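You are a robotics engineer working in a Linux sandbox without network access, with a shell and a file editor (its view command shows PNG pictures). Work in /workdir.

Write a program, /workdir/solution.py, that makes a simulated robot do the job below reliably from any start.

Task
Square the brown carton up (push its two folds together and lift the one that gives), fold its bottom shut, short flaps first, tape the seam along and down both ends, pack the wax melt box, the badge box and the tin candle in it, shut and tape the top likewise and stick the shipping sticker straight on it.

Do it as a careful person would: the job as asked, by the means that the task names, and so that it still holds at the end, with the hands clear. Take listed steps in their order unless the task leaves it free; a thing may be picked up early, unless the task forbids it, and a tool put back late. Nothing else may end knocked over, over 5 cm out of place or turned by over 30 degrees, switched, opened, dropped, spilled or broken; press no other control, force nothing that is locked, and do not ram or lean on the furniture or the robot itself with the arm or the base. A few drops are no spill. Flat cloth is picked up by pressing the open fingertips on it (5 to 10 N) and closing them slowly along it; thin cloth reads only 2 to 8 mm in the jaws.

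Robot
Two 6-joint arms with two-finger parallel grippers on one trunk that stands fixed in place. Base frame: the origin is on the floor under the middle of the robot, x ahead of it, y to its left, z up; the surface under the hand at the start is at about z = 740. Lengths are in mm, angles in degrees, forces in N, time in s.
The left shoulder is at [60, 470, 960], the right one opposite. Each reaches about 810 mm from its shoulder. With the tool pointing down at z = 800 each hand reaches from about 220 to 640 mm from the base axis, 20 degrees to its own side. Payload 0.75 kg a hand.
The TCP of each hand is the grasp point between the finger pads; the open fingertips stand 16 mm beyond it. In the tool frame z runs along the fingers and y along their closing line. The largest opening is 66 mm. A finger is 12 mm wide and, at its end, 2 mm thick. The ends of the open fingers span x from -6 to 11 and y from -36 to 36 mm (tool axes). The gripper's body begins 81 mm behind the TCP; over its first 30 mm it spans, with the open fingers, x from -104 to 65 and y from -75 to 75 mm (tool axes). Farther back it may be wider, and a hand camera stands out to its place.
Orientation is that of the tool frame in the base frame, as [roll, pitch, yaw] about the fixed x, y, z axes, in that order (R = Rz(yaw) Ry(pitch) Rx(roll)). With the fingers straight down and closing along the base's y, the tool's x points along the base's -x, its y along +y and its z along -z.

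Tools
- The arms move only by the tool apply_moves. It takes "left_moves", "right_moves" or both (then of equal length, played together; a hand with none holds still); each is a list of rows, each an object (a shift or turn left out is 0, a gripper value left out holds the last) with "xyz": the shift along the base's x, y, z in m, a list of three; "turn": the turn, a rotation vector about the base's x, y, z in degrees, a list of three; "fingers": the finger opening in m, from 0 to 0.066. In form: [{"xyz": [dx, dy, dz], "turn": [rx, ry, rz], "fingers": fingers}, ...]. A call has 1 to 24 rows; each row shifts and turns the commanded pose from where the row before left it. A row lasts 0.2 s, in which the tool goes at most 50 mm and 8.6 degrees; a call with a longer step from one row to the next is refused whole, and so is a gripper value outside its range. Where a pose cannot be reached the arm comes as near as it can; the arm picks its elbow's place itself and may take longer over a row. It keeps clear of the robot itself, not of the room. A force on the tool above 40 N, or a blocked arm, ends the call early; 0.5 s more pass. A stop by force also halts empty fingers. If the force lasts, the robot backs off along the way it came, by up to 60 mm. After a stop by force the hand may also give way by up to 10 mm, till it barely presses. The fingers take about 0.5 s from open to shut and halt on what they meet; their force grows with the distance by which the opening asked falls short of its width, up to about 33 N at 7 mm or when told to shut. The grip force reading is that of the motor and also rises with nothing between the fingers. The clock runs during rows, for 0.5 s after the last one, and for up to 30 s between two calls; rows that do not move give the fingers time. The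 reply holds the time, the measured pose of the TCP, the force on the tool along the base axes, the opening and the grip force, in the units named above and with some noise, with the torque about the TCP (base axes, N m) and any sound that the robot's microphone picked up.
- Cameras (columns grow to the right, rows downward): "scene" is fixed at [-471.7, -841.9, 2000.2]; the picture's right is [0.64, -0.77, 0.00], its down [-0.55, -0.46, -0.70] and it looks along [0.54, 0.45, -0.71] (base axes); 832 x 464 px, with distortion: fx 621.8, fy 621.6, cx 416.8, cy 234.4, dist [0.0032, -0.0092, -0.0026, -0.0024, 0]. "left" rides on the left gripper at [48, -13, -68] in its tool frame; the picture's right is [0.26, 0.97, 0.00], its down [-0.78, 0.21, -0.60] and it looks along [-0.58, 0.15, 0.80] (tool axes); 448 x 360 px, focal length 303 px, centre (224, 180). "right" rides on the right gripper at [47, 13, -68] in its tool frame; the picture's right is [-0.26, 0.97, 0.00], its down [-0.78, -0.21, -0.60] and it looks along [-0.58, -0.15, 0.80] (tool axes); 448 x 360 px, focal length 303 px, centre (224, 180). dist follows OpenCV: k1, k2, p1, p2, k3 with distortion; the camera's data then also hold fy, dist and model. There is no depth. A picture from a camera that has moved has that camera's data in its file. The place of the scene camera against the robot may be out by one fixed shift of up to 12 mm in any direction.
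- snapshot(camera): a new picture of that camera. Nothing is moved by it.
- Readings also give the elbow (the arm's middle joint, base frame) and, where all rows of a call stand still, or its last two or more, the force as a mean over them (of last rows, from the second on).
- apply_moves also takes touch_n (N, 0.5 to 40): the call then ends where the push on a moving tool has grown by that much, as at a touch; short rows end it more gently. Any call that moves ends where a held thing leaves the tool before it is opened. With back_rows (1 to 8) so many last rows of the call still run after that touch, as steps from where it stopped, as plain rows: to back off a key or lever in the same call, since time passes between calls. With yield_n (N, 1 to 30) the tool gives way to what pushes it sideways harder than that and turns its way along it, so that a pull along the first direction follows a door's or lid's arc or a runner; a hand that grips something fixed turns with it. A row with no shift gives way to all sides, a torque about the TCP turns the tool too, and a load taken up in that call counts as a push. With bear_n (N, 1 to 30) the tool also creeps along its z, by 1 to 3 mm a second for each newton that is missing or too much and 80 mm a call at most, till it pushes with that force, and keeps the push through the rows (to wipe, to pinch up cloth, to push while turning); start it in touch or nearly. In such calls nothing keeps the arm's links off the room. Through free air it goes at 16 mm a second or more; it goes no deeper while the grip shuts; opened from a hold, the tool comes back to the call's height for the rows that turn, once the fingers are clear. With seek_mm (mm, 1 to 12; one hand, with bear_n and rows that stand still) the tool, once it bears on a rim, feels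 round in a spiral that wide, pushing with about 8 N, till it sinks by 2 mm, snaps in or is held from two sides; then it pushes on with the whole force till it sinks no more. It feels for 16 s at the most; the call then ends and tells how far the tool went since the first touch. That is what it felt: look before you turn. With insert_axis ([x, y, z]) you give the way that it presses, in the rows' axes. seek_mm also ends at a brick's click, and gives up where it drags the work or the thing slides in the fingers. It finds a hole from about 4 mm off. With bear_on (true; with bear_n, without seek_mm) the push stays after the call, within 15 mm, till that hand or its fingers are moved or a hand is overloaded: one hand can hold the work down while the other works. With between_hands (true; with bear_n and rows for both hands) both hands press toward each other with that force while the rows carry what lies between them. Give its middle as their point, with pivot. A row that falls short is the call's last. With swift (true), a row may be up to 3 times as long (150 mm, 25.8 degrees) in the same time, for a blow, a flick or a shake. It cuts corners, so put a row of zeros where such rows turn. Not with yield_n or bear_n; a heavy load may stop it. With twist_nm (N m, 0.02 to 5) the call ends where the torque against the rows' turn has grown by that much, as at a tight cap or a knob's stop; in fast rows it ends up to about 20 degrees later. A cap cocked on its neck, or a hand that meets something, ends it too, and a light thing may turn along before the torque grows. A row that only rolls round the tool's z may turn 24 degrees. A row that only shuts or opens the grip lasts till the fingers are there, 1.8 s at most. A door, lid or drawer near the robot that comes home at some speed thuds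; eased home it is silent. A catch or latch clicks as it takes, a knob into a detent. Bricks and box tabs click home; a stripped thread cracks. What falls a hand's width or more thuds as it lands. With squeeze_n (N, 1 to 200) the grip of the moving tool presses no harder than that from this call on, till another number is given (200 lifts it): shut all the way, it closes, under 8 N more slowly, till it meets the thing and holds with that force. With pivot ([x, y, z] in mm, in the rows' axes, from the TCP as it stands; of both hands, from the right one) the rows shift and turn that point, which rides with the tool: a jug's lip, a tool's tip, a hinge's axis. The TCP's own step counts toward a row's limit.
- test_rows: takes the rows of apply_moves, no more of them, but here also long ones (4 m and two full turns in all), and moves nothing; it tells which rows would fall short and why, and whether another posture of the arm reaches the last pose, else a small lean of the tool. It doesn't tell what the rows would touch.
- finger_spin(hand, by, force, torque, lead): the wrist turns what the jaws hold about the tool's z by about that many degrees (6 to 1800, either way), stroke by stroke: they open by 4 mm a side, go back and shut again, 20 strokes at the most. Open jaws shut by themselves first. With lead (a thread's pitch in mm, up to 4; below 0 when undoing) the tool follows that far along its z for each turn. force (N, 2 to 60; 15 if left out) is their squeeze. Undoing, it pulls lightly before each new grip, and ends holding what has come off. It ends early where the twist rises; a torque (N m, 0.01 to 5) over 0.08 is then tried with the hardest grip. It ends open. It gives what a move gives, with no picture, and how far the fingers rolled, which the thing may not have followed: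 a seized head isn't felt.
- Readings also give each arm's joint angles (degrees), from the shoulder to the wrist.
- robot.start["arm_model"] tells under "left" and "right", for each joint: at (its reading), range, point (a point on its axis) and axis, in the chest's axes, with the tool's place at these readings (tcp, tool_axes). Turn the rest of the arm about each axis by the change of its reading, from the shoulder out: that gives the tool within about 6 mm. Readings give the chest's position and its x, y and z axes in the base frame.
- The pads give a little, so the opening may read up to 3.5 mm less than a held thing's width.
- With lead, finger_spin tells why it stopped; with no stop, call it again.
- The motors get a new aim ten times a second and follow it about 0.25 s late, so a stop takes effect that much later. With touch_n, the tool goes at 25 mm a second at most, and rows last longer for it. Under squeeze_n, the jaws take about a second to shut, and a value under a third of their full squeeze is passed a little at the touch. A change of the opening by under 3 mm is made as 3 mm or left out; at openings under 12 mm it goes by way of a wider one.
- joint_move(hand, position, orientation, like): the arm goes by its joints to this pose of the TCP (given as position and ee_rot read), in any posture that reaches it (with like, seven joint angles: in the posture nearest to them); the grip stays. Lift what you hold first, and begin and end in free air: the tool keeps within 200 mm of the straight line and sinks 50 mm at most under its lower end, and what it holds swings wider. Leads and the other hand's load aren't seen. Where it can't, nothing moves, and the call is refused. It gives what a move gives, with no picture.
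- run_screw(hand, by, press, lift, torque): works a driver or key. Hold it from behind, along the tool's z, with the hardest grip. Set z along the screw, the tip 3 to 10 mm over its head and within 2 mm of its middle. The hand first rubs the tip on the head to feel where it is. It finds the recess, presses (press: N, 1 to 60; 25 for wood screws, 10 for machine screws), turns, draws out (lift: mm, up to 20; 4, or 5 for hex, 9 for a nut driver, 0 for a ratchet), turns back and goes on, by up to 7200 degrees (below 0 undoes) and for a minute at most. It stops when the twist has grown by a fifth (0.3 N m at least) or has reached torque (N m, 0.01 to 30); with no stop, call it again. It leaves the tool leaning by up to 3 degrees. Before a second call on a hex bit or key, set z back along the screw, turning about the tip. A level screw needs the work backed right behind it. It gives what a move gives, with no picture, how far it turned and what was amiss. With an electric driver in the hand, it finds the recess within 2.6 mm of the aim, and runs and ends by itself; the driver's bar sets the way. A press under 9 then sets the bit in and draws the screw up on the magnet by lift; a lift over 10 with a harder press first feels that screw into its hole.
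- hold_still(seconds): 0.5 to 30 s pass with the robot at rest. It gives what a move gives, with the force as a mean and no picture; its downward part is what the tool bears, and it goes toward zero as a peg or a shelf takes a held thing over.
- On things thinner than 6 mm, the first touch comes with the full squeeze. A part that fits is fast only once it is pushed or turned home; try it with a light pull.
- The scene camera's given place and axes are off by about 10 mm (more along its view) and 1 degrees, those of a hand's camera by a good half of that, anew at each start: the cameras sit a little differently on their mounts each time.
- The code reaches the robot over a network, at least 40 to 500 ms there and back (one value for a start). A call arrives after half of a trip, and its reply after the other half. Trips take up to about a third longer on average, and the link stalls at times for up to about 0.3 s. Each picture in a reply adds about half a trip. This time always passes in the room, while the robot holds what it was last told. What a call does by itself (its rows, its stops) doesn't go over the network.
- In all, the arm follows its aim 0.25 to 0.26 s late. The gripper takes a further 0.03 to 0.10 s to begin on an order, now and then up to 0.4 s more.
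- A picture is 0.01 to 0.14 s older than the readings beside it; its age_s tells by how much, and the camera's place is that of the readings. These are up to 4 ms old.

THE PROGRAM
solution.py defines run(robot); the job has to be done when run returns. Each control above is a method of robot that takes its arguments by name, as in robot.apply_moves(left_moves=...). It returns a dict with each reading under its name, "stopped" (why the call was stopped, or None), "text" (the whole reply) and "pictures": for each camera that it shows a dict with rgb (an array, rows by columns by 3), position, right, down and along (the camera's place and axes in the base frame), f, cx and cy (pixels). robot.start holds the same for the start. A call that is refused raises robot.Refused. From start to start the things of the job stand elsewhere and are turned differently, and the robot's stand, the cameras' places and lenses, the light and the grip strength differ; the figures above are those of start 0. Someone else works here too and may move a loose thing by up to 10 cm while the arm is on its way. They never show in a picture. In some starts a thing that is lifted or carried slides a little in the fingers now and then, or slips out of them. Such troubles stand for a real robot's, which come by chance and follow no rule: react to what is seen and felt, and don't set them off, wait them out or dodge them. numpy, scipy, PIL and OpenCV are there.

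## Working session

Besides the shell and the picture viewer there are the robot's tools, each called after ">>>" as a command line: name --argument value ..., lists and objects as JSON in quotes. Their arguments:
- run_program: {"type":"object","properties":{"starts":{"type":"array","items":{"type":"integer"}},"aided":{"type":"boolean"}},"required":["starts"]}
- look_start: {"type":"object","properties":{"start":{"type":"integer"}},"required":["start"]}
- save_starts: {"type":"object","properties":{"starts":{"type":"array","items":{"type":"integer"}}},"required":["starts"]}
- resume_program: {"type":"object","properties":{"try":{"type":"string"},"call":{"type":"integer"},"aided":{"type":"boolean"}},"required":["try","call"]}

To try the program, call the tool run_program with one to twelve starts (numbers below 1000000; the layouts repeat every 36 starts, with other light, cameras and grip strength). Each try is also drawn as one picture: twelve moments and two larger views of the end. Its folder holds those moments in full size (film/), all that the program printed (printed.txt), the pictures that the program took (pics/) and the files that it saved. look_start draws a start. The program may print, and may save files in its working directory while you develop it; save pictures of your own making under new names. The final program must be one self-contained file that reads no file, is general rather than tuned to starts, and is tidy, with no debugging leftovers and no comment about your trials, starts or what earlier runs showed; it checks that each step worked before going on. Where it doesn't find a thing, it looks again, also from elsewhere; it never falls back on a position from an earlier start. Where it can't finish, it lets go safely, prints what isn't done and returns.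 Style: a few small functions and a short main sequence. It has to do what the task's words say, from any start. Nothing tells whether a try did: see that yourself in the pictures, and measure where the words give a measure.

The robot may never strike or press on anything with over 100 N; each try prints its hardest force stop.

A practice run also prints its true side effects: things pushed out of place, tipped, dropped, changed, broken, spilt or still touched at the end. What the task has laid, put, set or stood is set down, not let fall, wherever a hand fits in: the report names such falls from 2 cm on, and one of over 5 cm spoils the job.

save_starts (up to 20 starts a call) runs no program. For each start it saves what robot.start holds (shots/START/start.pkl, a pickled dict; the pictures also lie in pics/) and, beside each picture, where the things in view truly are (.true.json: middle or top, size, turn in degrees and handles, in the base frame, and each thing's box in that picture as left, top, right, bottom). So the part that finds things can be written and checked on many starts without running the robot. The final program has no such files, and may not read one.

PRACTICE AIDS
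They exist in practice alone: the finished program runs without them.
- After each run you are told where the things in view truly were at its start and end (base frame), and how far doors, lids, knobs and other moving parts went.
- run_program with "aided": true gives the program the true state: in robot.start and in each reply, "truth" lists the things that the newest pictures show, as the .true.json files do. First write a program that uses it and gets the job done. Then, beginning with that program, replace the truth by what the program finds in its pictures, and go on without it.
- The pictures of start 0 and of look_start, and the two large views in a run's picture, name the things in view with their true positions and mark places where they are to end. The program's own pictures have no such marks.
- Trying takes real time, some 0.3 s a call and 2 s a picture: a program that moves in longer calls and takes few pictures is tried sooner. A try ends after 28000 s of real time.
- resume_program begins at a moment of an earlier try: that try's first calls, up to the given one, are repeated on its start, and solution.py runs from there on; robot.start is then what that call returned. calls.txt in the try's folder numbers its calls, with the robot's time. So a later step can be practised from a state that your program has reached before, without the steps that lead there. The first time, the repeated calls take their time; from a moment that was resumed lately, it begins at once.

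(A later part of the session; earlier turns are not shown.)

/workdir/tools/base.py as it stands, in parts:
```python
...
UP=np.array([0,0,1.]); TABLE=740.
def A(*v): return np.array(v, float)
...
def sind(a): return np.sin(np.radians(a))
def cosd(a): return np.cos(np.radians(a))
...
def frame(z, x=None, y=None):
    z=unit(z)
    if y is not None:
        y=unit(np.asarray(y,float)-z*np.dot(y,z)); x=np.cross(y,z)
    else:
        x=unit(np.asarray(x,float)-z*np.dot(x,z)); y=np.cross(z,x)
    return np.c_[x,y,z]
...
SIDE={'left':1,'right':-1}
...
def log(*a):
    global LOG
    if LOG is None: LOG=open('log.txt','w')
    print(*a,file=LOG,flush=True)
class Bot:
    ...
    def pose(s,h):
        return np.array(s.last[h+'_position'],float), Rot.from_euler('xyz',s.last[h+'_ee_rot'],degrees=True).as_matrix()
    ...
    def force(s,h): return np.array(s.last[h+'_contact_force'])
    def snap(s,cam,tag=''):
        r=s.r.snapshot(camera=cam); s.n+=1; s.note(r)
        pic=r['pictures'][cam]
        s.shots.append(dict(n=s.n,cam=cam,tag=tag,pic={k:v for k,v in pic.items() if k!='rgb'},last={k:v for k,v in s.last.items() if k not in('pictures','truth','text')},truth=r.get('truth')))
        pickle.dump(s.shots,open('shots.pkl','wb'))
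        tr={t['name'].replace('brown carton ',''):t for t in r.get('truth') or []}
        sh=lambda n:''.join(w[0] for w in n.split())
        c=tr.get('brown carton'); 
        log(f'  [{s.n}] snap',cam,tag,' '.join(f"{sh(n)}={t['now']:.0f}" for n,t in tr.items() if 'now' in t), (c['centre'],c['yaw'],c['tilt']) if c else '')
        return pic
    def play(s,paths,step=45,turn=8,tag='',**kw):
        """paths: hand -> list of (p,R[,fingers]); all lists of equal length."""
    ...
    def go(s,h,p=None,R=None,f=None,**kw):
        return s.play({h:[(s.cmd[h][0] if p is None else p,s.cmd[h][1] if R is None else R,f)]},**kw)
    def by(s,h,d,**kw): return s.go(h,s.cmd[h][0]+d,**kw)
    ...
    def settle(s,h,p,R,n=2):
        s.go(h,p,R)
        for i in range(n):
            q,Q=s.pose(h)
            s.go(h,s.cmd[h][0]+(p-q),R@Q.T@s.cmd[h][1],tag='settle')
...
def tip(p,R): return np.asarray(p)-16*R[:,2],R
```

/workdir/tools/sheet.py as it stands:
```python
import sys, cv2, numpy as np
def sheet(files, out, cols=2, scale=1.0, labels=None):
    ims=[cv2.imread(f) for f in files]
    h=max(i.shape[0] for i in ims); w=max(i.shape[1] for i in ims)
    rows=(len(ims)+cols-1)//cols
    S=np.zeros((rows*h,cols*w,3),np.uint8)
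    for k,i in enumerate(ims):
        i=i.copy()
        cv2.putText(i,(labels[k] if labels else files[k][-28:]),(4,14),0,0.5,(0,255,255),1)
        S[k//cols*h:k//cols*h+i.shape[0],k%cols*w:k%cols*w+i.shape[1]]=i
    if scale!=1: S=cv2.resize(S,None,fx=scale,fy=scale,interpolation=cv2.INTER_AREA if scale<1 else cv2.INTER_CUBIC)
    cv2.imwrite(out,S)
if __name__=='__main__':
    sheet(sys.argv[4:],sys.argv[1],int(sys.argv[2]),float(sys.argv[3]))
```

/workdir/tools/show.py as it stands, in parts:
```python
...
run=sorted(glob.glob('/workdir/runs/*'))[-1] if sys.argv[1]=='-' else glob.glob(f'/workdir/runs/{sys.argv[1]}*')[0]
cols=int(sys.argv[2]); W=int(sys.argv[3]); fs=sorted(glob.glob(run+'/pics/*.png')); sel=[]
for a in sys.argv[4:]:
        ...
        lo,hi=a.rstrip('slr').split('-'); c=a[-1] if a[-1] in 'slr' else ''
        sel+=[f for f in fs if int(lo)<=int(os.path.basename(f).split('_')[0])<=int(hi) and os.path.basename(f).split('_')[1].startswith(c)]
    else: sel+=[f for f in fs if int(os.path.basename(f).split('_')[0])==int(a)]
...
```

```bash
cd /workdir; python3 tools/sheet.py view/a.png 4 0.42 shots/{72,108,144,180,216,252,288,324}/pics/000_scene.png; python3 - <<'E'
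import re
s=open('/workdir/tools/base.py').read()
s=s.replace("        pickle.dump(s.shots","        cv2.imwrite(f'v{s.n:03d}_{cam}.png',pic['rgb'][...,::-1])\n        pickle.dump(s.shots")
open('/workdir/tools/base.py','w').write(s)
s=open('/workdir/tools/show.py').read()
s=s.replace("run+'/pics/*.png'","run+'/v*_*.png'").replace("int(os.path.basename(f).split('_')[0])","int(os.path.basename(f).split('_')[0][1:])")
open('/workdir/tools/show.py','w').write(s)
E
```

```text
(no output)
```

View /workdir/view/a.png

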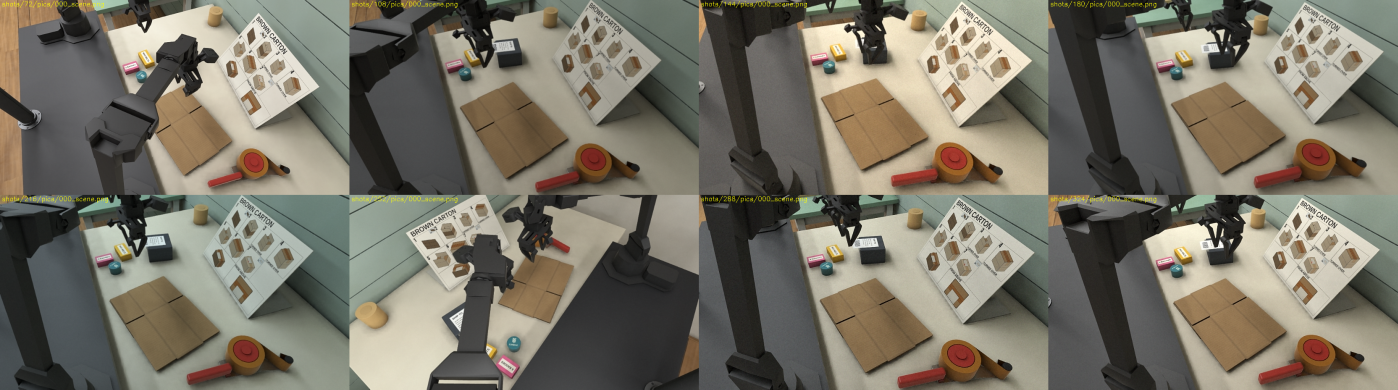

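```bash
cd /workdir; cat > tools/e3.py <<'E'
def run(robot):
    b=Bot(robot)
    b.snap('scene')
    c=b.T['brown carton']; o=A(*c['centre'][:2],TABLE); u=A(cosd(c['yaw']),sind(c['yaw']),0); v=np.cross(UP,u)
    P=lambda a,bb,z:o+a*u+bb*v+z*UP
    RL=frame(sind(30)*u-cosd(30)*UP,x=-u)
    RR=frame(-sind(10)*u-cosd(10)*UP,x=u)
    b.play({'left':[tip(P(-125,0,100),RL)+(50,)],'right':[tip(P(272,0,100),RR)+(50,)]})
    b.settle('left',*tip(P(-125,0,25),RL),n=1); b.settle('right',*tip(P(272,0,25),RR),n=1)
    for h in SIDE:
        b.by(h,A(0,0,-35),step=4,touch_n=4,tag='down')
    b.by('left',10*u,step=4)
    b.by('right',-45*u,step=3,touch_n=7,tag='push')
    b.snap('left'); b.snap('right')
    p0=b.cmd['right'][0]-3*u
    for th in [6,10,15,20,30,45,60,75,90]:
        b.go('right',p0+150*((cosd(th)-1)*u+(sind(th)-sind(2))*UP),step=6,tag=f'th{th}')
        b.snap('scene')
    b.snap('right'); b.snap('left')
E
cat tools/base.py tools/e3.py > solution.py
```

```text
(no output)
```

>>> run_program --starts '[252]' --aided true

```text
start 252: the program ran to its end; ended at 43 s after 32 calls; force stops 0; side effects: none; picture: runs/008_start252/film.png
truly, at the start (base frame, mm): brown carton middle [358.0, -149.0, 742.0], turned -79.0 degrees; wax melt box middle [340.0, 203.0, 756.0], turned -85.0 degrees; brown carton inside top [314.0, -157.0, 818.0], turned -79.0 degrees; badge box middle [248.0, 177.0, 754.0], turned 1.0 degrees; tin candle middle [279.0, 95.0, 758.0], turned -152.0 degrees; shipping sticker middle [473.0, 146.0, 815.0], turned -103.0 degrees; brown carton left wall middle [352.0, -119.0, 748.0], turned to 2.0 degrees (shut 90.0, open 0.0); brown carton left bottom flap middle [268.0, -135.0, 748.0], turned to 0.0 degrees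 (shut 90.0, open 0.0); label feeder middle [498.0, 141.0, 777.0], turned -103.0 degrees; brown carton front bottom flap middle [270.0, -166.0, 742.0], turned to 0.0 degrees (shut 90.0, open 0.0); brown carton left top flap middle [435.0, -103.0, 748.0], turned to 0.0 degrees (shut 90.0, open 0.0); brown carton front top flap middle [445.0, -131.0, 742.0], turned to 0.0 degrees (shut 90.0, open 0.0); brown carton back wall middle [386.0, -296.0, 751.0], turned to 178.0 degrees (shut 90.0, open 0.0); brown carton back bottom flap middle [299.0, -313.0, 751.0], turned to 0.0 degrees (shut 90.0, open 0.0); brown carton back top flap middle [474.0, -279.0, 751.0], turned to 0.0 degrees (shut 90.0, open 0.0)
truly, at the end (base frame, mm): brown carton middle [358.0, -149.0, 742.0], turned -79.0 degrees; wax melt box middle [340.0, 203.0, 756.0], turned -85.0 degrees; brown carton inside top [314.0, -157.0, 818.0], turned -79.0 degrees; badge box middle [248.0, 177.0, 754.0], turned 1.0 degrees; tin candle middle [279.0, 95.0, 758.0], turned -152.0 degrees; shipping sticker middle [473.0, 146.0, 815.0], turned -103.0 degrees; brown carton left wall middle [352.0, -119.0, 748.0], turned to 2.0 degrees (shut 90.0, open 0.0); brown carton left bottom flap middle [268.0, -135.0, 748.0], turned to 0.0 degrees (shut 90.0, open 0.0); brown carton left top flap middle [435.0, -103.0, 748.0], turned to 0.0 degrees (shut 90.0, open 0.0); brown carton front bottom flap middle [270.0, -166.0, 742.0], turned to 0.0 degrees (shut 90.0, open 0.0); brown carton back wall middle [386.0, -296.0, 751.0], turned to 178.0 degrees (shut 90.0, open 0.0); brown carton front top flap middle [445.0, -131.0, 742.0], turned to 0.0 degrees (shut 90.0, open 0.0); brown carton back bottom flap middle [299.0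, -313.0, 751.0], turned to 0.0 degrees (shut 90.0, open 0.0); brown carton back top flap middle [474.0, -279.0, 751.0], turned to 0.0 degrees (shut 90.0, open 0.0); label feeder middle [498.0, 141.0, 777.0], turned -103.0 degrees; red tape gun middle [506.0, -491.0, 769.0], turned -8.0 degrees
truly, parts that move: brown carton left wall turns from 90 (shut) to 0 (open) degrees: 2 at the start, 2 to 2 on the way, 2 at the end; brown carton left bottom flap turns from 90 (shut) to 0 (open) degrees: 0 at the start, 0 to 0 on the way, 0 at the end; brown carton front bottom flap turns from 90 (shut) to 0 (open) degrees: 0 at the start, 0 to 0 on the way, 0 at the end; brown carton left top flap turns from 90 (shut) to 0 (open) degrees: 0 at the start, 0 to 0 on the way, 0 at the end; brown carton front top flap turns from 90 (shut) to 0 (open) degrees: 0 at the start, 0 to 0 on the way, 0 at the end; brown carton back wall turns from 90 (shut) to 0 (open) degrees: 178 at the start, 178 to 178 on the way, 178 at the end; brown carton back bottom flap turns from 90 (shut) to 0 (open) degrees: 0 at the start, 0 to 0 on the way, 0 at the end; brown carton back top flap turns from 90 (shut) to 0 (open) degrees: 0 at the start, 0 to 0 on the way, 0 at the end
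```

```bash
cd /workdir; tools/lg; python3 tools/show.py - 4 380 12-14 22-40
```

```text
 [1] snap scene lw=2 lbf=0 fbf=0 ltf=0 ftf=0 bw=178 bbf=0 btf=0 ([358.0, -149.0, 742.0], -79.0, 0)
[2] l at [329.5 -16.2 856.3] err [-3.1 2.2 2.4] [0. 1. -0.3] F [0.1 0.3 1.2] op 50.0 q [57 31 90 22 33 -38]
[2] r at [405.3 -417.2 860.6] err [-5.1 1.5 4.8] [0.3 1.8 0.2] F [-1.1 0.6 1. ] op 50.0 q [3 12 116 12 56 -105]
[3] l at [330.1 -18. 783.5] err [-2.5 0.4 4.6] [-0.2 0.9 -0.5] F [0.6 -0.8 1.2] op 50.0 q [57 40 91 30 24 -47]
[4] settle l at [333.4 -17.3 778.9] err [-1.7 1.6 4.7] [-0.4 1. -0.5] F [1.2 -0.6 1.2] op 50.0 q [57 40 91 29 23 -46]
[5] r at [409. -418. 790.3] err [-1.4 0.7 9.5] [0.5 1.2 0.3] F [0.3 0.3 1.8] op 50.0 q [3 22 118 15 44 -110]
[6] settle r at [411. -419.1 780.5] err [-0.9 0.4 9.3] [0.6 1.2 0.3] F [1.3 0. 1.1] op 50.0 q [3 23 119 15 41 -110]
[7] down l at [332.6 -15.5 760.7] err [-2.5 3.4 21.5] [0.1 1.4 0.2] F [0.1 -1.2 1.9] op 50.0 q [57 42 91 30 22 -48]
 stopped in row 7 (left hand): TOUCH; 
[8] down r at [412.5 -419.2 757.8] err [0.6 0.3 21.6] [0.7 0.5 0.4] F [-1.6 0.8 5.3] op 50.0 q [3 27 119 17 36 -112]
 stopped in row 9 (right hand): TOUCH; 
[9] l at [335.5 -23.6 764. ] err [-1.6 5.1 3.3] [-0.3 0.9 -0.3] F [-1.8 3.3 1. ] op 50.0 q [57 43 89 29 22 -46]
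[10] push r at [411.1 -418.6 758.2] err [7.8 -43.3 0.4] [0.5 1.1 -0.2] F [1. -0.2 0.1] op 50.0 q [3 26 119 17 37 -111]
 stopped in row 6 (right hand): TOUCH; 
 [11] snap left lw=2 lbf=0 bw=178 ltf=0 fbf=0 btf=0 bbf=0 ftf=0 ([358.0, -149.0, 742.0], -79.0, 0)
 [12] snap right lw=2 rw=2 lbf=0 bw=178 ltf=0 fbf=0 btf=0 bbf=0 ftf=0 ([358.0, -149.0, 742.0], -79.0, 0)
[13] th6 r at [407.5 -414.3 763.1] err [-3.4 0.4 -5.1] [0.5 1.9 0.2] F [1.2 0.3 -3. ] op 50.0 q [4 26 119 16 38 -110]
 [14] snap scene rw=2 lw=2 lbf=0 bw=178 ltf=0 fbf=0 bbf=0 btf=0 ftf=0 ([358.0, -149.0, 742.0], -79.0, 0)
[15] th10 r at [407.4 -413.5 772.9] err [-3.3 -0.2 -5.7] [0.6 1.9 0.3] F [0.3 0.8 -2. ] op 50.0 q [4 24 119 16 40 -110]
 [16] snap scene lw=2 rw=2 lbf=0 bw=178 ltf=0 fbf=0 bbf=0 btf=0 ftf=0 ([358.0, -149.0, 742.0], -79.0, 0)
[17] th15 r at [406.8 -412.1 785.7] err [-3.3 -1.6 -5.7] [0.6 1.9 0.1] F [1.6 0.1 -2.2] op 50.0 q [4 22 119 15 42 -109]
 [18] snap scene lw=2 rw=2 lbf=0 bw=178 ltf=0 fbf=0 bbf=0 btf=0 ftf=0 ([358.0, -149.0, 742.0], -79.0, 0)
[19] th20 r at [404.6 -408.8 797.9] err [-4.8 -2.1 -6. ] [0.7 2.2 0.1] F [0.2 0.9 -2.5] op 50.0 q [4 20 119 15 44 -107]
 [20] snap scene lw=2 rw=2 lbf=0 bw=178 ltf=0 fbf=0 bbf=0 btf=0 ftf=0 ([358.0, -149.0, 742.0], -79.0, 0)
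[21] th30 r at [402.1 -397.5 820.9] err [-5.2 -1.7 -6.7] [0.6 2.2 0.1] F [0.5 0.2 -2.2] op 50.0 q [6 17 119 14 48 -104]
 [22] snap scene lw=2 rw=2 lbf=0 bw=178 ltf=0 fbf=0 bbf=0 btf=0 ftf=0 ([358.0, -149.0, 742.0], -79.0, 0)
[23] th45 r at [398.6 -374.8 850.4] err [-4.1 -2.4 -8.2] [0.5 2.3 0.1] F [0. -0.3 -2.2] op 50.0 q [10 13 117 13 52 -99]
 [24] snap scene lw=2 rw=2 lbf=0 bw=178 ltf=0 fbf=0 bbf=0 ftf=0 btf=0 ([358.0, -149.0, 742.0], -79.0, 0)
[25] th60 r at [393.3 -344.9 873.7] err [-3.5 -3. -8.8] [0.3 2.4 0.1] F [-0.6 -0.6 -2.4] op 50.0 q [15 10 115 12 56 -93]
 [26] snap scene lw=2 lbf=0 rw=2 ltf=0 bw=178 fbf=0 ftf=0 bbf=0 btf=0 ([358.0, -149.0, 742.0], -79.0, 0)
[27] th75 r at [387.4 -309.4 888.5] err [-2.5 -3. -9. ] [0.1 2.2 0.1] F [0.2 0.2 -2.4] op 50.0 q [21 9 113 12 58 -86]
 [28] snap scene lw=2 lbf=0 ltf=0 bw=178 rw=2 fbf=0 ftf=0 bbf=0 btf=0 ([358.0, -149.0, 742.0], -79.0, 0)
[29] th90 r at [381. -272. 899.4] err [-1.5 -3.7 -3.2] [0.2 1.4 0.1] F [-1.8 -0.2 -0.5] op 50.0 q [27 9 111 11 58 -80]
 [30] snap scene lw=2 lbf=0 ltf=0 fbf=0 bw=178 ftf=0 rw=2 bbf=0 btf=0 ([358.0, -149.0, 742.0], -79.0, 0)
 [31] snap right lw=2 lbf=0 ltf=0 fbf=0 bw=178 ftf=0 bbf=0 btf=0 ([358.0, -149.0, 742.0], -79.0, 0)
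 [32] snap left lw=2 lbf=0 ltf=0 fbf=0 bw=178 ftf=0 bbf=0 btf=0 ([358.0, -149.0, 742.0], -79.0, 0)
```

View /workdir/view/a.png

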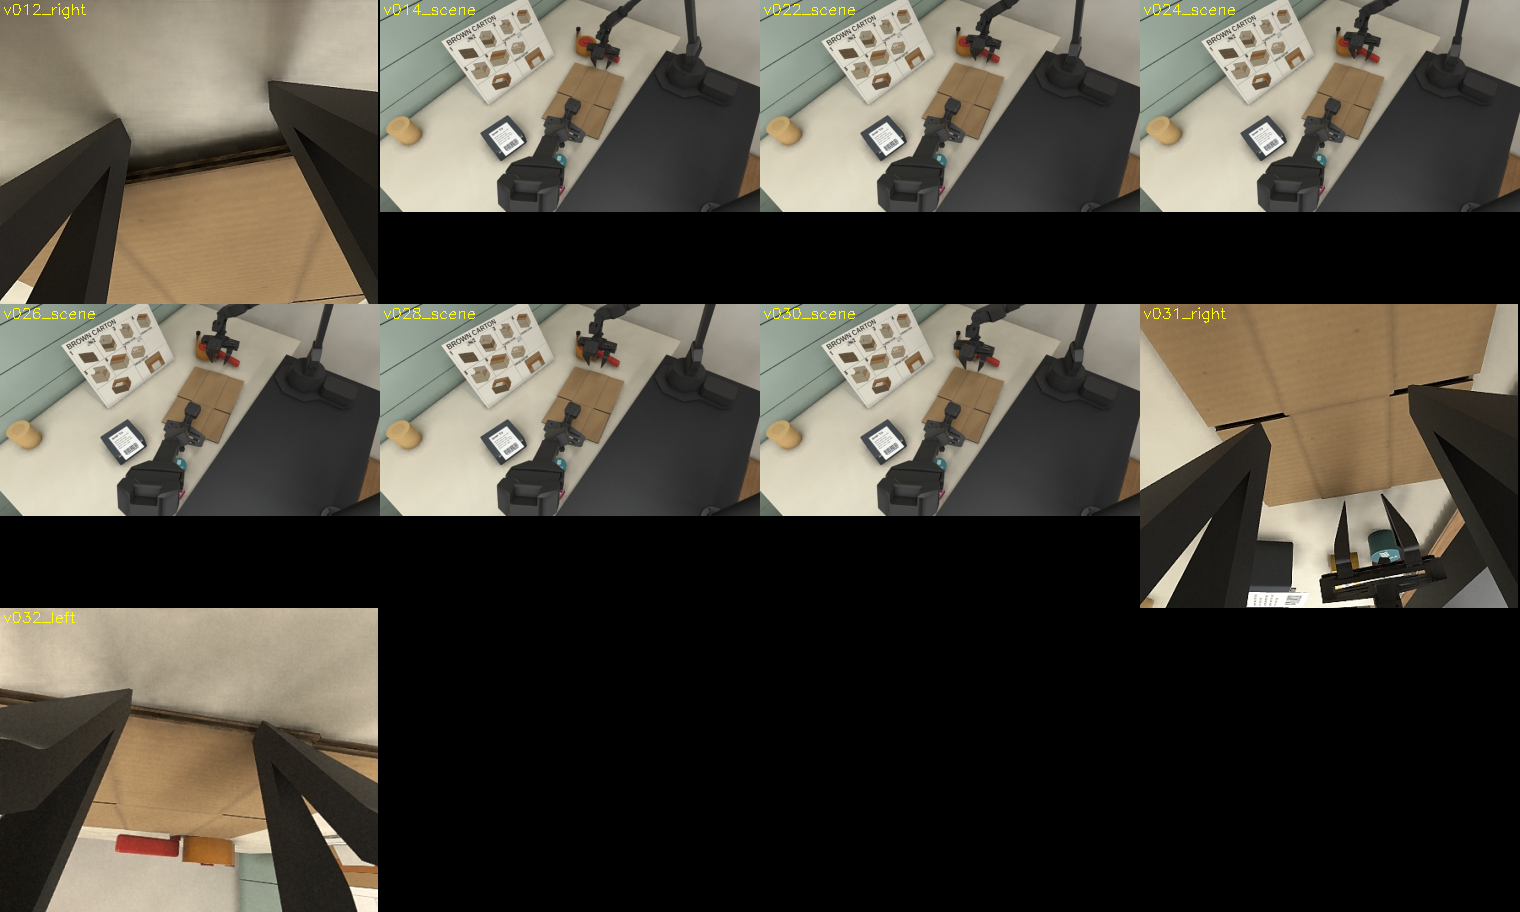

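```bash
cd /workdir; python3 - <<'E'
s=open('tools/e3.py').read()
s=s.replace("    b.by('left',10*u,step=4)\n","    b.by('right',A(0,0,3))\n").replace("sind(30)*u-cosd(30)","sind(20)*u-cosd(20)").replace("-45*u,step=3,touch_n=7","-60*u,step=3,touch_n=9")
s=s.replace("[6,10,15,20,30,45,60,75,90]","[6,10,20,30,45,60]")
open('tools/e3.py','w').write(s)
E
cat tools/base.py tools/e3.py > solution.py
```

```text
(no output)
```

>>> run_program --starts '[252]' --aided true

```text
start 252: the program ran to its end; ended at 37 s after 26 calls; force stops 0; side effects: order carton left is still touched; picture: runs/009_start252/film.png
truly, at the start (base frame, mm): brown carton middle [358.0, -149.0, 742.0], turned -79.0 degrees; wax melt box middle [340.0, 203.0, 756.0], turned -85.0 degrees; brown carton inside top [314.0, -157.0, 818.0], turned -79.0 degrees; badge box middle [248.0, 177.0, 754.0], turned 1.0 degrees; tin candle middle [279.0, 95.0, 758.0], turned -152.0 degrees; shipping sticker middle [473.0, 146.0, 815.0], turned -103.0 degrees; brown carton left wall middle [352.0, -119.0, 748.0], turned to 2.0 degrees (shut 90.0, open 0.0); brown carton left bottom flap middle [268.0, -135.0, 748.0], turned to 0.0 degrees (shut 90.0, open 0.0); label feeder middle [498.0, 141.0, 777.0], turned -103.0 degrees; brown carton front bottom flap middle [270.0, -166.0, 742.0], turned to 0.0 degrees (shut 90.0, open 0.0); brown carton left top flap middle [435.0, -103.0, 748.0], turned to 0.0 degrees (shut 90.0, open 0.0); brown carton front top flap middle [445.0, -131.0, 742.0], turned to 0.0 degrees (shut 90.0, open 0.0); brown carton back wall middle [386.0, -296.0, 751.0], turned to 178.0 degrees (shut 90.0, open 0.0); brown carton back bottom flap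 middle [299.0, -313.0, 751.0], turned to 0.0 degrees (shut 90.0, open 0.0); brown carton back top flap middle [474.0, -279.0, 751.0], turned to 0.0 degrees (shut 90.0, open 0.0)
truly, at the end (base frame, mm): brown carton middle [353.0, -137.0, 742.0], turned -79.0 degrees; wax melt box middle [340.0, 203.0, 756.0], turned -85.0 degrees; brown carton inside top [309.0, -146.0, 818.0], turned -79.0 degrees; badge box middle [248.0, 177.0, 754.0], turned 1.0 degrees; tin candle middle [279.0, 95.0, 758.0], turned -152.0 degrees; shipping sticker middle [473.0, 146.0, 815.0], turned -103.0 degrees; brown carton left wall middle [347.0, -108.0, 748.0], turned to 2.0 degrees (shut 90.0, open 0.0); brown carton left bottom flap middle [264.0, -125.0, 748.0], turned to 0.0 degrees (shut 90.0, open 0.0); brown carton left top flap middle [430.0, -91.0, 748.0], turned to 0.0 degrees (shut 90.0, open 0.0); brown carton back wall middle [382.0, -284.0, 751.0], turned to 178.0 degrees (shut 90.0, open 0.0); brown carton front bottom flap middle [266.0, -155.0, 742.0], turned to -0.0 degrees (shut 90.0, open 0.0); brown carton front top flap middle [440.0, -120.0, 742.0], turned to -0.0 degrees (shut 90.0, open 0.0); brown carton back top flap middle [470.0, -267.0, 751.0], turned to 0.0 degrees (shut 90.0, open 0.0); brown carton back bottom flap middle [295.0, -302.0, 751.0], turned to 0.0 degrees (shut 90.0, open 0.0); red tape gun middle [506.0, -491.0, 769.0], turned -8.0 degrees; label feeder middle [498.0, 141.0, 777.0], turned -103.0 degrees
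truly, parts that move: brown carton left wall turns from 90 (shut) to 0 (open) degrees: 2 at the start, 2 to 2 on the way, 2 at the end; brown carton left bottom flap turns from 90 (shut) to 0 (open) degrees: 0 at the start, 0 to 0 on the way, 0 at the end; brown carton front bottom flap turns from 90 (shut) to 0 (open) degrees: 0 at the start, 0 to 0 on the way, -0 at the end; brown carton left top flap turns from 90 (shut) to 0 (open) degrees: 0 at the start, 0 to 0 on the way, 0 at the end; brown carton front top flap turns from 90 (shut) to 0 (open) degrees: 0 at the start, 0 to 0 on the way, -0 at the end; brown carton back wall turns from 90 (shut) to 0 (open) degrees: 178 at the start, 178 to 178 on the way, 178 at the end; brown carton back bottom flap turns from 90 (shut) to 0 (open) degrees: 0 at the start, 0 to 0 on the way, 0 at the end; brown carton back top flap turns from 90 (shut) to 0 (open) degrees: 0 at the start, 0 to 0 on the way, 0 at the end
```

```bash
cd /workdir; tools/lg | tail -n +8; python3 tools/show.py - 4 380 11-12 22-40
```

```text
[7] down l at [332. -20.1 760.3] err [-0.2 2.4 20.7] [-0.3 0.9 -0.6] F [-1.4 2.2 6.2] op 50.2 q [58 46 81 12 35 -30]
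 stopped in row 7 (left hand): TOUCH; 
[8] down r at [411.8 -419.6 757.8] err [-0.1 0.4 21.1] [0.5 0.8 0.4] F [0.6 0.2 1.8] op 50.4 q [3 26 119 17 36 -112]
 stopped in row 9 (right hand): TOUCH; 
[9] r at [410.2 -420. 758.1] err [-1.7 -0. -2.7] [0.4 1.3 0.3] F [2.6 0.2 -0.7] op 50.4 q [3 26 119 17 37 -112]
[10] push r at [405.9 -395. 758.6] err [5.5 -33.9 -2.2] [-0.2 1.5 -2.9] F [-0.2 0.2 0.1] op 50.0 q [7 26 120 16 36 -104]
 stopped in row 17 (right hand): TOUCH; 
 [11] snap left lw=2 bw=178 lbf=0 ltf=0 fbf=0 bbf=0 btf=0 ftf=0 ([354.0, -138.0, 742.0], -78.0, 0)
 [12] snap right rw=2 lw=2 bw=178 lbf=0 ltf=0 fbf=0 bbf=0 btf=0 ftf=0 ([354.0, -138.0, 742.0], -78.0, 0)
[13] th6 r at [402.7 -394.8 763.1] err [-3.5 -3.8 -8.1] [-0.6 2.4 -3.6] F [1.1 0. -3. ] op 50.0 q [7 25 120 15 37 -102]
 [14] snap scene rw=2 lw=2 bw=178 lbf=0 ltf=0 fbf=0 bbf=0 btf=0 ftf=0 ([353.0, -138.0, 743.0], -79.0, 0)
[15] th10 r at [401.2 -391.3 772.6] err [-4.8 -1.7 -9. ] [-0.5 2.6 -3.1] F [1. 0.2 -2.8] op 50.0 q [8 24 120 15 39 -102]
 [16] snap scene rw=2 lw=2 bw=178 lbf=0 ltf=0 bbf=0 fbf=0 btf=0 ftf=0 ([353.0, -137.0, 742.0], -79.0, 0)
[17] th20 r at [399.2 -386.3 797.8] err [-5.5 -3.3 -9.1] [-0.5 2.7 -3.1] F [-0.7 0.2 -2. ] op 50.0 q [9 20 120 14 43 -99]
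 [18] snap scene lw=2 rw=2 bw=178 lbf=0 ltf=0 fbf=0 bbf=0 btf=0 ftf=0 ([353.0, -137.0, 742.0], -79.0, 0)
[19] th30 r at [397.6 -374.8 821. ] err [-5. -2.7 -9.6] [-0.6 2.8 -3.1] F [-0.2 0.2 -2.2] op 50.0 q [10 16 119 13 47 -96]
 [20] snap scene lw=2 rw=2 lbf=0 bw=178 ltf=0 fbf=0 bbf=0 btf=0 ftf=0 ([353.0, -137.0, 742.0], -79.0, 0)
[21] th45 r at [394.2 -351.8 851.3] err [-3.8 -3.1 -10.3] [-0.7 2.8 -3.1] F [0.1 0.2 -2.2] op 50.0 q [14 13 117 12 51 -90]
 [22] snap scene lw=2 rw=2 lbf=0 bw=178 ltf=0 fbf=0 ftf=-0 bbf=0 btf=0 ([353.0, -137.0, 742.0], -79.0, 0)
[23] th60 r at [390.2 -321.3 873.6] err [-1.9 -3.1 -11.9] [-0.6 2.8 -3.2] F [-0.2 -0.2 -2.4] op 50.0 q [19 11 114 11 55 -85]
 [24] snap scene lw=2 lbf=0 ltf=0 bw=178 rw=2 fbf=-0 ftf=-0 btf=0 bbf=0 ([353.0, -137.0, 742.0], -79.0, 0)
 [25] snap right lw=2 lbf=0 ltf=0 bw=178 fbf=-0 ftf=-0 btf=0 bbf=0 ([353.0, -137.0, 742.0], -79.0, 0)
 [26] snap left lw=2 lbf=0 ltf=0 bw=178 fbf=-0 ftf=-0 btf=0 bbf=0 ([353.0, -137.0, 742.0], -79.0, 0)
```

View /workdir/view/a.png

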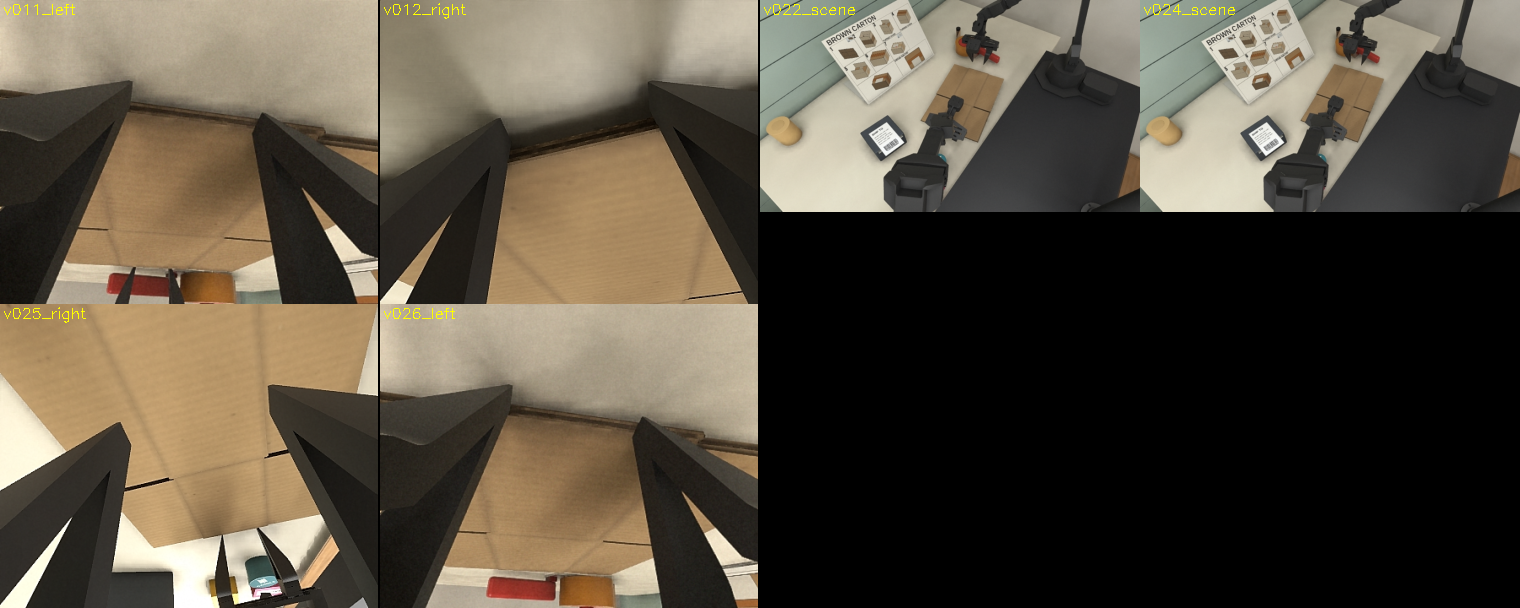

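```bash
cd /workdir; python3 - <<'E'
s=open('tools/e3.py').read()
s=s.replace("    b.snap('left'); b.snap('right')\n    p0=b.cmd['right'][0]-3*u\n","    for i in range(4): b.by('right',-4*u,tag='press'); log('L',*b.pose('left')[0],b.force('left'))\n    p0=b.cmd['right'][0]\n")
open('tools/e3.py','w').write(s)
E
cat tools/base.py tools/e3.py > solution.py
```

```text
(no output)
```

>>> run_program --starts '[252]' --aided true

```text
start 252: the program ran to its end; ended at 41 s after 28 calls; force stops 0; side effects: order carton right is still touched; order carton left is still touched; picture: runs/010_start252/film.png
truly, at the start (base frame, mm): brown carton middle [358.0, -149.0, 742.0], turned -79.0 degrees; wax melt box middle [340.0, 203.0, 756.0], turned -85.0 degrees; brown carton inside top [314.0, -157.0, 818.0], turned -79.0 degrees; badge box middle [248.0, 177.0, 754.0], turned 1.0 degrees; tin candle middle [279.0, 95.0, 758.0], turned -152.0 degrees; shipping sticker middle [473.0, 146.0, 815.0], turned -103.0 degrees; brown carton left wall middle [352.0, -119.0, 748.0], turned to 2.0 degrees (shut 90.0, open 0.0); brown carton left bottom flap middle [268.0, -135.0, 748.0], turned to 0.0 degrees (shut 90.0, open 0.0); label feeder middle [498.0, 141.0, 777.0], turned -103.0 degrees; brown carton front bottom flap middle [270.0, -166.0, 742.0], turned to 0.0 degrees (shut 90.0, open 0.0); brown carton left top flap middle [435.0, -103.0, 748.0], turned to 0.0 degrees (shut 90.0, open 0.0); brown carton front top flap middle [445.0, -131.0, 742.0], turned to 0.0 degrees (shut 90.0, open 0.0); brown carton back wall middle [386.0, -296.0, 751.0], turned to 178.0 degrees (shut 90.0, open 0.0); brown carton back bottom flap middle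 [299.0, -313.0, 751.0], turned to 0.0 degrees (shut 90.0, open 0.0); brown carton back top flap middle [474.0, -279.0, 751.0], turned to 0.0 degrees (shut 90.0, open 0.0)
truly, at the end (base frame, mm): brown carton middle [358.0, -126.0, 776.0], turned -78.0 degrees; wax melt box middle [340.0, 203.0, 756.0], turned -85.0 degrees; brown carton inside top [309.0, -111.0, 849.0], turned -78.0 degrees; badge box middle [248.0, 177.0, 754.0], turned 1.0 degrees; tin candle middle [279.0, 95.0, 758.0], turned -152.0 degrees; shipping sticker middle [473.0, 146.0, 815.0], turned -103.0 degrees; brown carton left wall middle [351.0, -96.0, 773.0], turned to 2.0 degrees (shut 90.0, open 0.0); brown carton right wall middle [393.0, -292.0, 839.0], turned to 2.0 degrees (shut 90.0, open 0.0); brown carton left bottom flap middle [268.0, -114.0, 773.0], turned to 0.0 degrees (shut 90.0, open 0.0); brown carton back wall middle [387.0, -262.0, 835.0], turned to 178.0 degrees (shut 90.0, open 0.0); brown carton left top flap middle [434.0, -79.0, 773.0], turned to 0.0 degrees (shut 90.0, open 0.0); brown carton front bottom flap middle [271.0, -145.0, 776.0], turned to 0.0 degrees (shut 90.0, open 0.0); brown carton back bottom flap middle [300.0, -280.0, 835.0], turned to 0.0 degrees (shut 90.0, open 0.0); brown carton front top flap middle [444.0, -108.0, 776.0], turned to 0.0 degrees (shut 90.0, open 0.0); brown carton back top flap middle [473.0, -243.0, 835.0], turned to 0.0 degrees (shut 90.0, open 0.0); red tape gun middle [506.0, -491.0, 769.0], turned -8.0 degrees
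truly, parts that move: brown carton left wall turns from 90 (shut) to 0 (open) degrees: 2 at the start, 2 to 2 on the way, 2 at the end; brown carton left bottom flap turns from 90 (shut) to 0 (open) degrees: 0 at the start, 0 to 0 on the way, 0 at the end; brown carton front bottom flap turns from 90 (shut) to 0 (open) degrees: 0 at the start, 0 to 0 on the way, 0 at the end; brown carton left top flap turns from 90 (shut) to 0 (open) degrees: 0 at the start, 0 to 0 on the way, 0 at the end; brown carton front top flap turns from 90 (shut) to 0 (open) degrees: 0 at the start, 0 to 0 on the way, 0 at the end; brown carton back wall turns from 90 (shut) to 0 (open) degrees: 178 at the start, 178 to 178 on the way, 178 at the end; brown carton back bottom flap turns from 90 (shut) to 0 (open) degrees: 0 at the start, 0 to 0 on the way, 0 at the end; brown carton back top flap turns from 90 (shut) to 0 (open) degrees: 0 at the start, 0 to 0 on the way, 0 at the end
```

```bash
cd /workdir; tools/lg | tail -n +13; python3 tools/show.py - 4 380 24-40
```

```text
[10] push r at [406. -394.8 758.6] err [5.5 -33.8 -2.3] [-0.1 1.4 -3. ] F [0.4 0. -0.3] op 50.0 q [7 26 120 16 36 -104]
 stopped in row 17 (right hand): TOUCH; 
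[11] press r at [406.3 -394.7 758.6] err [0. -4. -2.3] [-0.1 1.3 -3. ] F [1.4 -1.5 1.2] op 50.0 q [7 26 120 16 35 -104]
L 332.3 -19.5 760.3 [0.3 0.5 1.6]
[12] press r at [406.3 -394.7 758.6] err [0.8 -8. -2.3] [-0.1 1.3 -3.2] F [0.5 -2.8 2.9] op 50.2 q [7 26 120 16 35 -104]
L 332.3 -19.4 760.4 [1.2 0.2 2.3]
[13] press r at [406.2 -394.6 758.5] err [1.4 -11.8 -2.4] [-0.2 1.3 -3.2] F [0.8 -5.5 3.6] op 50.2 q [7 26 120 16 35 -104]
L 332.4 -19.4 760.4 [-0.2 0.4 2. ]
[14] press r at [406.3 -394.3 758.5] err [2.3 -15.4 -2.4] [-0.3 1.2 -3.3] F [0.9 -6.9 5.2] op 50.4 q [7 26 120 16 35 -104]
L 332.7 -19.2 760.4 [-1.3 3.3 3.6]
[15] th6 r at [405.2 -393.1 763.7] err [1.4 -15. -7.6] [-0.5 1.4 -3.4] F [2.7 -6. -2.6] op 50.2 q [7 25 120 16 36 -102]
 [16] snap scene lw=2 bw=178 lbf=0 ltf=0 fbf=0 bbf=0 btf=0 ftf=0 
[17] th10 r at [403.6 -392.3 773. ] err [0. -15.6 -8.7] [-0.6 1.8 -3.8] F [1.2 -6. -1.9] op 50.2 q [8 24 120 15 38 -101]
 [18] snap scene lw=2 bw=178 lbf=0 ltf=0 fbf=0 bbf=0 btf=0 ftf=0 
[19] th20 r at [401.9 -389.4 797.8] err [-0.4 -19.4 -9.2] [-0.8 1.9 -4. ] F [0.8 -7. -2.4] op 50.2 q [8 19 120 13 42 -98]
 [20] snap scene lw=2 bw=178 lbf=0 ltf=0 fbf=0 bbf=0 btf=0 ftf=0 
[21] th30 r at [401.5 -384.5 820.6] err [1.3 -25.3 -10.1] [-1.2 2. -3.7] F [1.2 -10.9 -0.4] op 50.0 q [9 16 119 12 46 -96]
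 [22] snap scene lw=2 lbf=0 bw=178 ltf=0 fbf=0 bbf=0 btf=0 ftf=0 
[23] th45 r at [402.2 -375.4 852.3] err [6.6 -39.6 -9.4] [-2.1 1.6 -3.6] F [0.9 -18.1 2.4] op 50.4 q [11 12 117 10 51 -92]
 [24] snap scene lw=2 lbf=0 bw=178 ltf=0 fbf=0 bbf=0 btf=0 ftf=0 
[25] th60 r at [407.1 -364.6 879.2] err [17.4 -59.3 -6.4] [-3.3 0.4 -3.9] F [1. -0.6 0.5] op 50.0 q [14 10 114 8 55 -88]
 stopped in row 7 (right hand): the arm was blocked (hand on something outside); the commanded pose is now the measured one
 [26] snap scene lw=2 lbf=0 bw=178 ltf=0 fbf=0 bbf=0 ftf=0 btf=0 
 [27] snap right lw=2 rw=2 lbf=0 bw=178 ltf=0 fbf=0 bbf=0 ftf=0 btf=0 
 [28] snap left lw=2 rw=2 lbf=0 bw=178 ltf=0 fbf=0 bbf=0 ftf=0 btf=0 ([358.0, -126.0, 776.0], -78.0, 19)
```

View /workdir/view/a.png

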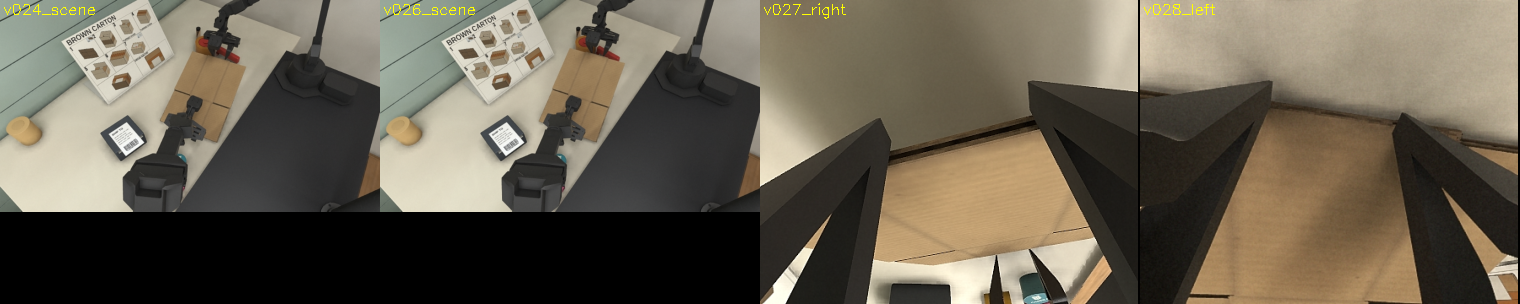

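```bash
cd /workdir; cat > tools/e4.py <<'E'
def run(robot):
    b=Bot(robot)
    for lean,hl,hr in [(20,0,0),(20,0,4),(12,0,0),(3,0,0)]:
        b.snap('left'); b.snap('right')
        c=b.T['left wall']; 
        if 'brown carton' in b.T: c=b.T['brown carton']
        o=A(*c['centre'][:2],TABLE); u=A(cosd(c['yaw']),sind(c['yaw']),0); v=np.cross(UP,u)
        P=lambda a,bb,z:o+a*u+bb*v+z*UP
        RL=frame(sind(lean)*u-cosd(lean)*UP,x=-u)
        RR=frame(-sind(lean)*u-cosd(lean)*UP,x=u)
        log('=== variant',lean,hl,hr)
        b.play({'left':[tip(P(-120,0,60),RL)+(40,)],'right':[tip(P(270,0,60),RR)+(40,)]})
        b.play({'left':[tip(P(-120,0,15),RL)+(40,)],'right':[tip(P(270,0,15),RR)+(40,)]})
        for h,hh in (('left',hl),('right',hr)):
            b.by(h,A(0,0,-35),step=4,touch_n=4,tag='down')
            z=b.pose(h)[0][2]; b.by(h,A(0,0,3))
            while hh and b.pose(h)[0][2]<z+hh-0.7: b.by(h,A(0,0,min(2,z+hh-b.pose(h)[0][2])))
        for i,d in enumerate([25,10,10,10,8]):
            st=b.play({'left':[(b.cmd['left'][0]+d*u,RL)],'right':[(b.cmd['right'][0]-d*u,RR)]},step=4,tag='press')
            if i>=2: b.snap('right')
            if st: break
        b.play({'left':[(b.pose('left')[0]-10*u,RL)],'right':[(b.pose('right')[0]+10*u,RR)]},step=8,tag='release')
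        b.play({'left':[(b.cmd['left'][0]+80*UP,RL)],'right':[(b.cmd['right'][0]+80*UP,RR)]},tag='up')
        if b.T['left wall']['now']>5: break
E
cat tools/base.py tools/e4.py > solution.py
```

```text
(no output)
```

>>> run_program --starts '[252]' --aided true

```text
start 252: the program ran to its end; ended at 91 s after 67 calls; force stops 3, the hardest at 40 N; side effects: none; picture: runs/011_start252/film.png
truly, at the start (base frame, mm): brown carton middle [358.0, -149.0, 742.0], turned -79.0 degrees; wax melt box middle [340.0, 203.0, 756.0], turned -85.0 degrees; brown carton inside top [314.0, -157.0, 818.0], turned -79.0 degrees; badge box middle [248.0, 177.0, 754.0], turned 1.0 degrees; tin candle middle [279.0, 95.0, 758.0], turned -152.0 degrees; shipping sticker middle [473.0, 146.0, 815.0], turned -103.0 degrees; brown carton left wall middle [352.0, -119.0, 748.0], turned to 2.0 degrees (shut 90.0, open 0.0); brown carton left bottom flap middle [268.0, -135.0, 748.0], turned to 0.0 degrees (shut 90.0, open 0.0); label feeder middle [498.0, 141.0, 777.0], turned -103.0 degrees; brown carton front bottom flap middle [270.0, -166.0, 742.0], turned to 0.0 degrees (shut 90.0, open 0.0); brown carton left top flap middle [435.0, -103.0, 748.0], turned to 0.0 degrees (shut 90.0, open 0.0); brown carton front top flap middle [445.0, -131.0, 742.0], turned to 0.0 degrees (shut 90.0, open 0.0); brown carton back wall middle [386.0, -296.0, 751.0], turned to 178.0 degrees (shut 90.0, open 0.0); brown carton back bottom flap middle [299.0, -313.0, 751.0], turned to 0.0 degrees (shut 90.0, open 0.0); brown carton back top flap middle [474.0, -279.0, 751.0], turned to 0.0 degrees (shut 90.0, open 0.0)
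truly, at the end (base frame, mm): brown carton middle [374.0, -148.0, 742.0], turned -77.0 degrees; wax melt box middle [340.0, 203.0, 756.0], turned -85.0 degrees; brown carton inside top [331.0, -158.0, 818.0], turned -77.0 degrees; shipping sticker middle [473.0, 146.0, 815.0], turned -103.0 degrees; brown carton left wall middle [367.0, -119.0, 748.0], turned to 2.0 degrees (shut 90.0, open 0.0); brown carton right wall middle [415.0, -324.0, 744.0], turned to 2.0 degrees (shut 90.0, open 0.0); red tape gun middle [506.0, -491.0, 769.0], turned -8.0 degrees; brown carton back wall middle [408.0, -294.0, 751.0], turned to 178.0 degrees (shut 90.0, open 0.0); brown carton left bottom flap middle [285.0, -138.0, 748.0], turned to 0.0 degrees (shut 90.0, open 0.0); brown carton right top flap middle [498.0, -304.0, 744.0], turned to -0.0 degrees (shut 90.0, open 0.0); brown carton left top flap middle [450.0, -99.0, 748.0], turned to 0.0 degrees (shut 90.0, open 0.0); brown carton right bottom flap middle [332.0, -343.0, 744.0], turned to -0.0 degrees (shut 90.0, open 0.0); brown carton back top flap middle [495.0, -274.0, 751.0], turned to 0.0 degrees (shut 90.0, open 0.0); brown carton front bottom flap middle [288.0, -168.0, 742.0], turned to 0.0 degrees (shut 90.0, open 0.0); brown carton back bottom flap middle [322.0, -314.0, 751.0], turned to 0.0 degrees (shut 90.0, open 0.0); brown carton front top flap middle [461.0, -128.0, 742.0], turned to 0.0 degrees (shut 90.0, open 0.0)
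truly, parts that move: brown carton left wall turns from 90 (shut) to 0 (open) degrees: 2 at the start, 2 to 2.1 on the way, 2 at the end; brown carton left bottom flap turns from 90 (shut) to 0 (open) degrees: 0 at the start, 0 to 0 on the way, 0 at the end; brown carton front bottom flap turns from 90 (shut) to 0 (open) degrees: 0 at the start, 0 to 0 on the way, 0 at the end; brown carton left top flap turns from 90 (shut) to 0 (open) degrees: 0 at the start, 0 to 0 on the way, 0 at the end; brown carton front top flap turns from 90 (shut) to 0 (open) degrees: 0 at the start, 0 to 0 on the way, 0 at the end; brown carton back wall turns from 90 (shut) to 0 (open) degrees: 178 at the start, 178 to 178 on the way, 178 at the end; brown carton back bottom flap turns from 90 (shut) to 0 (open) degrees: 0 at the start, 0 to 0 on the way, 0 at the end; brown carton back top flap turns from 90 (shut) to 0 (open) degrees: 0 at the start, 0 to 0 on the way, 0 at the end
```

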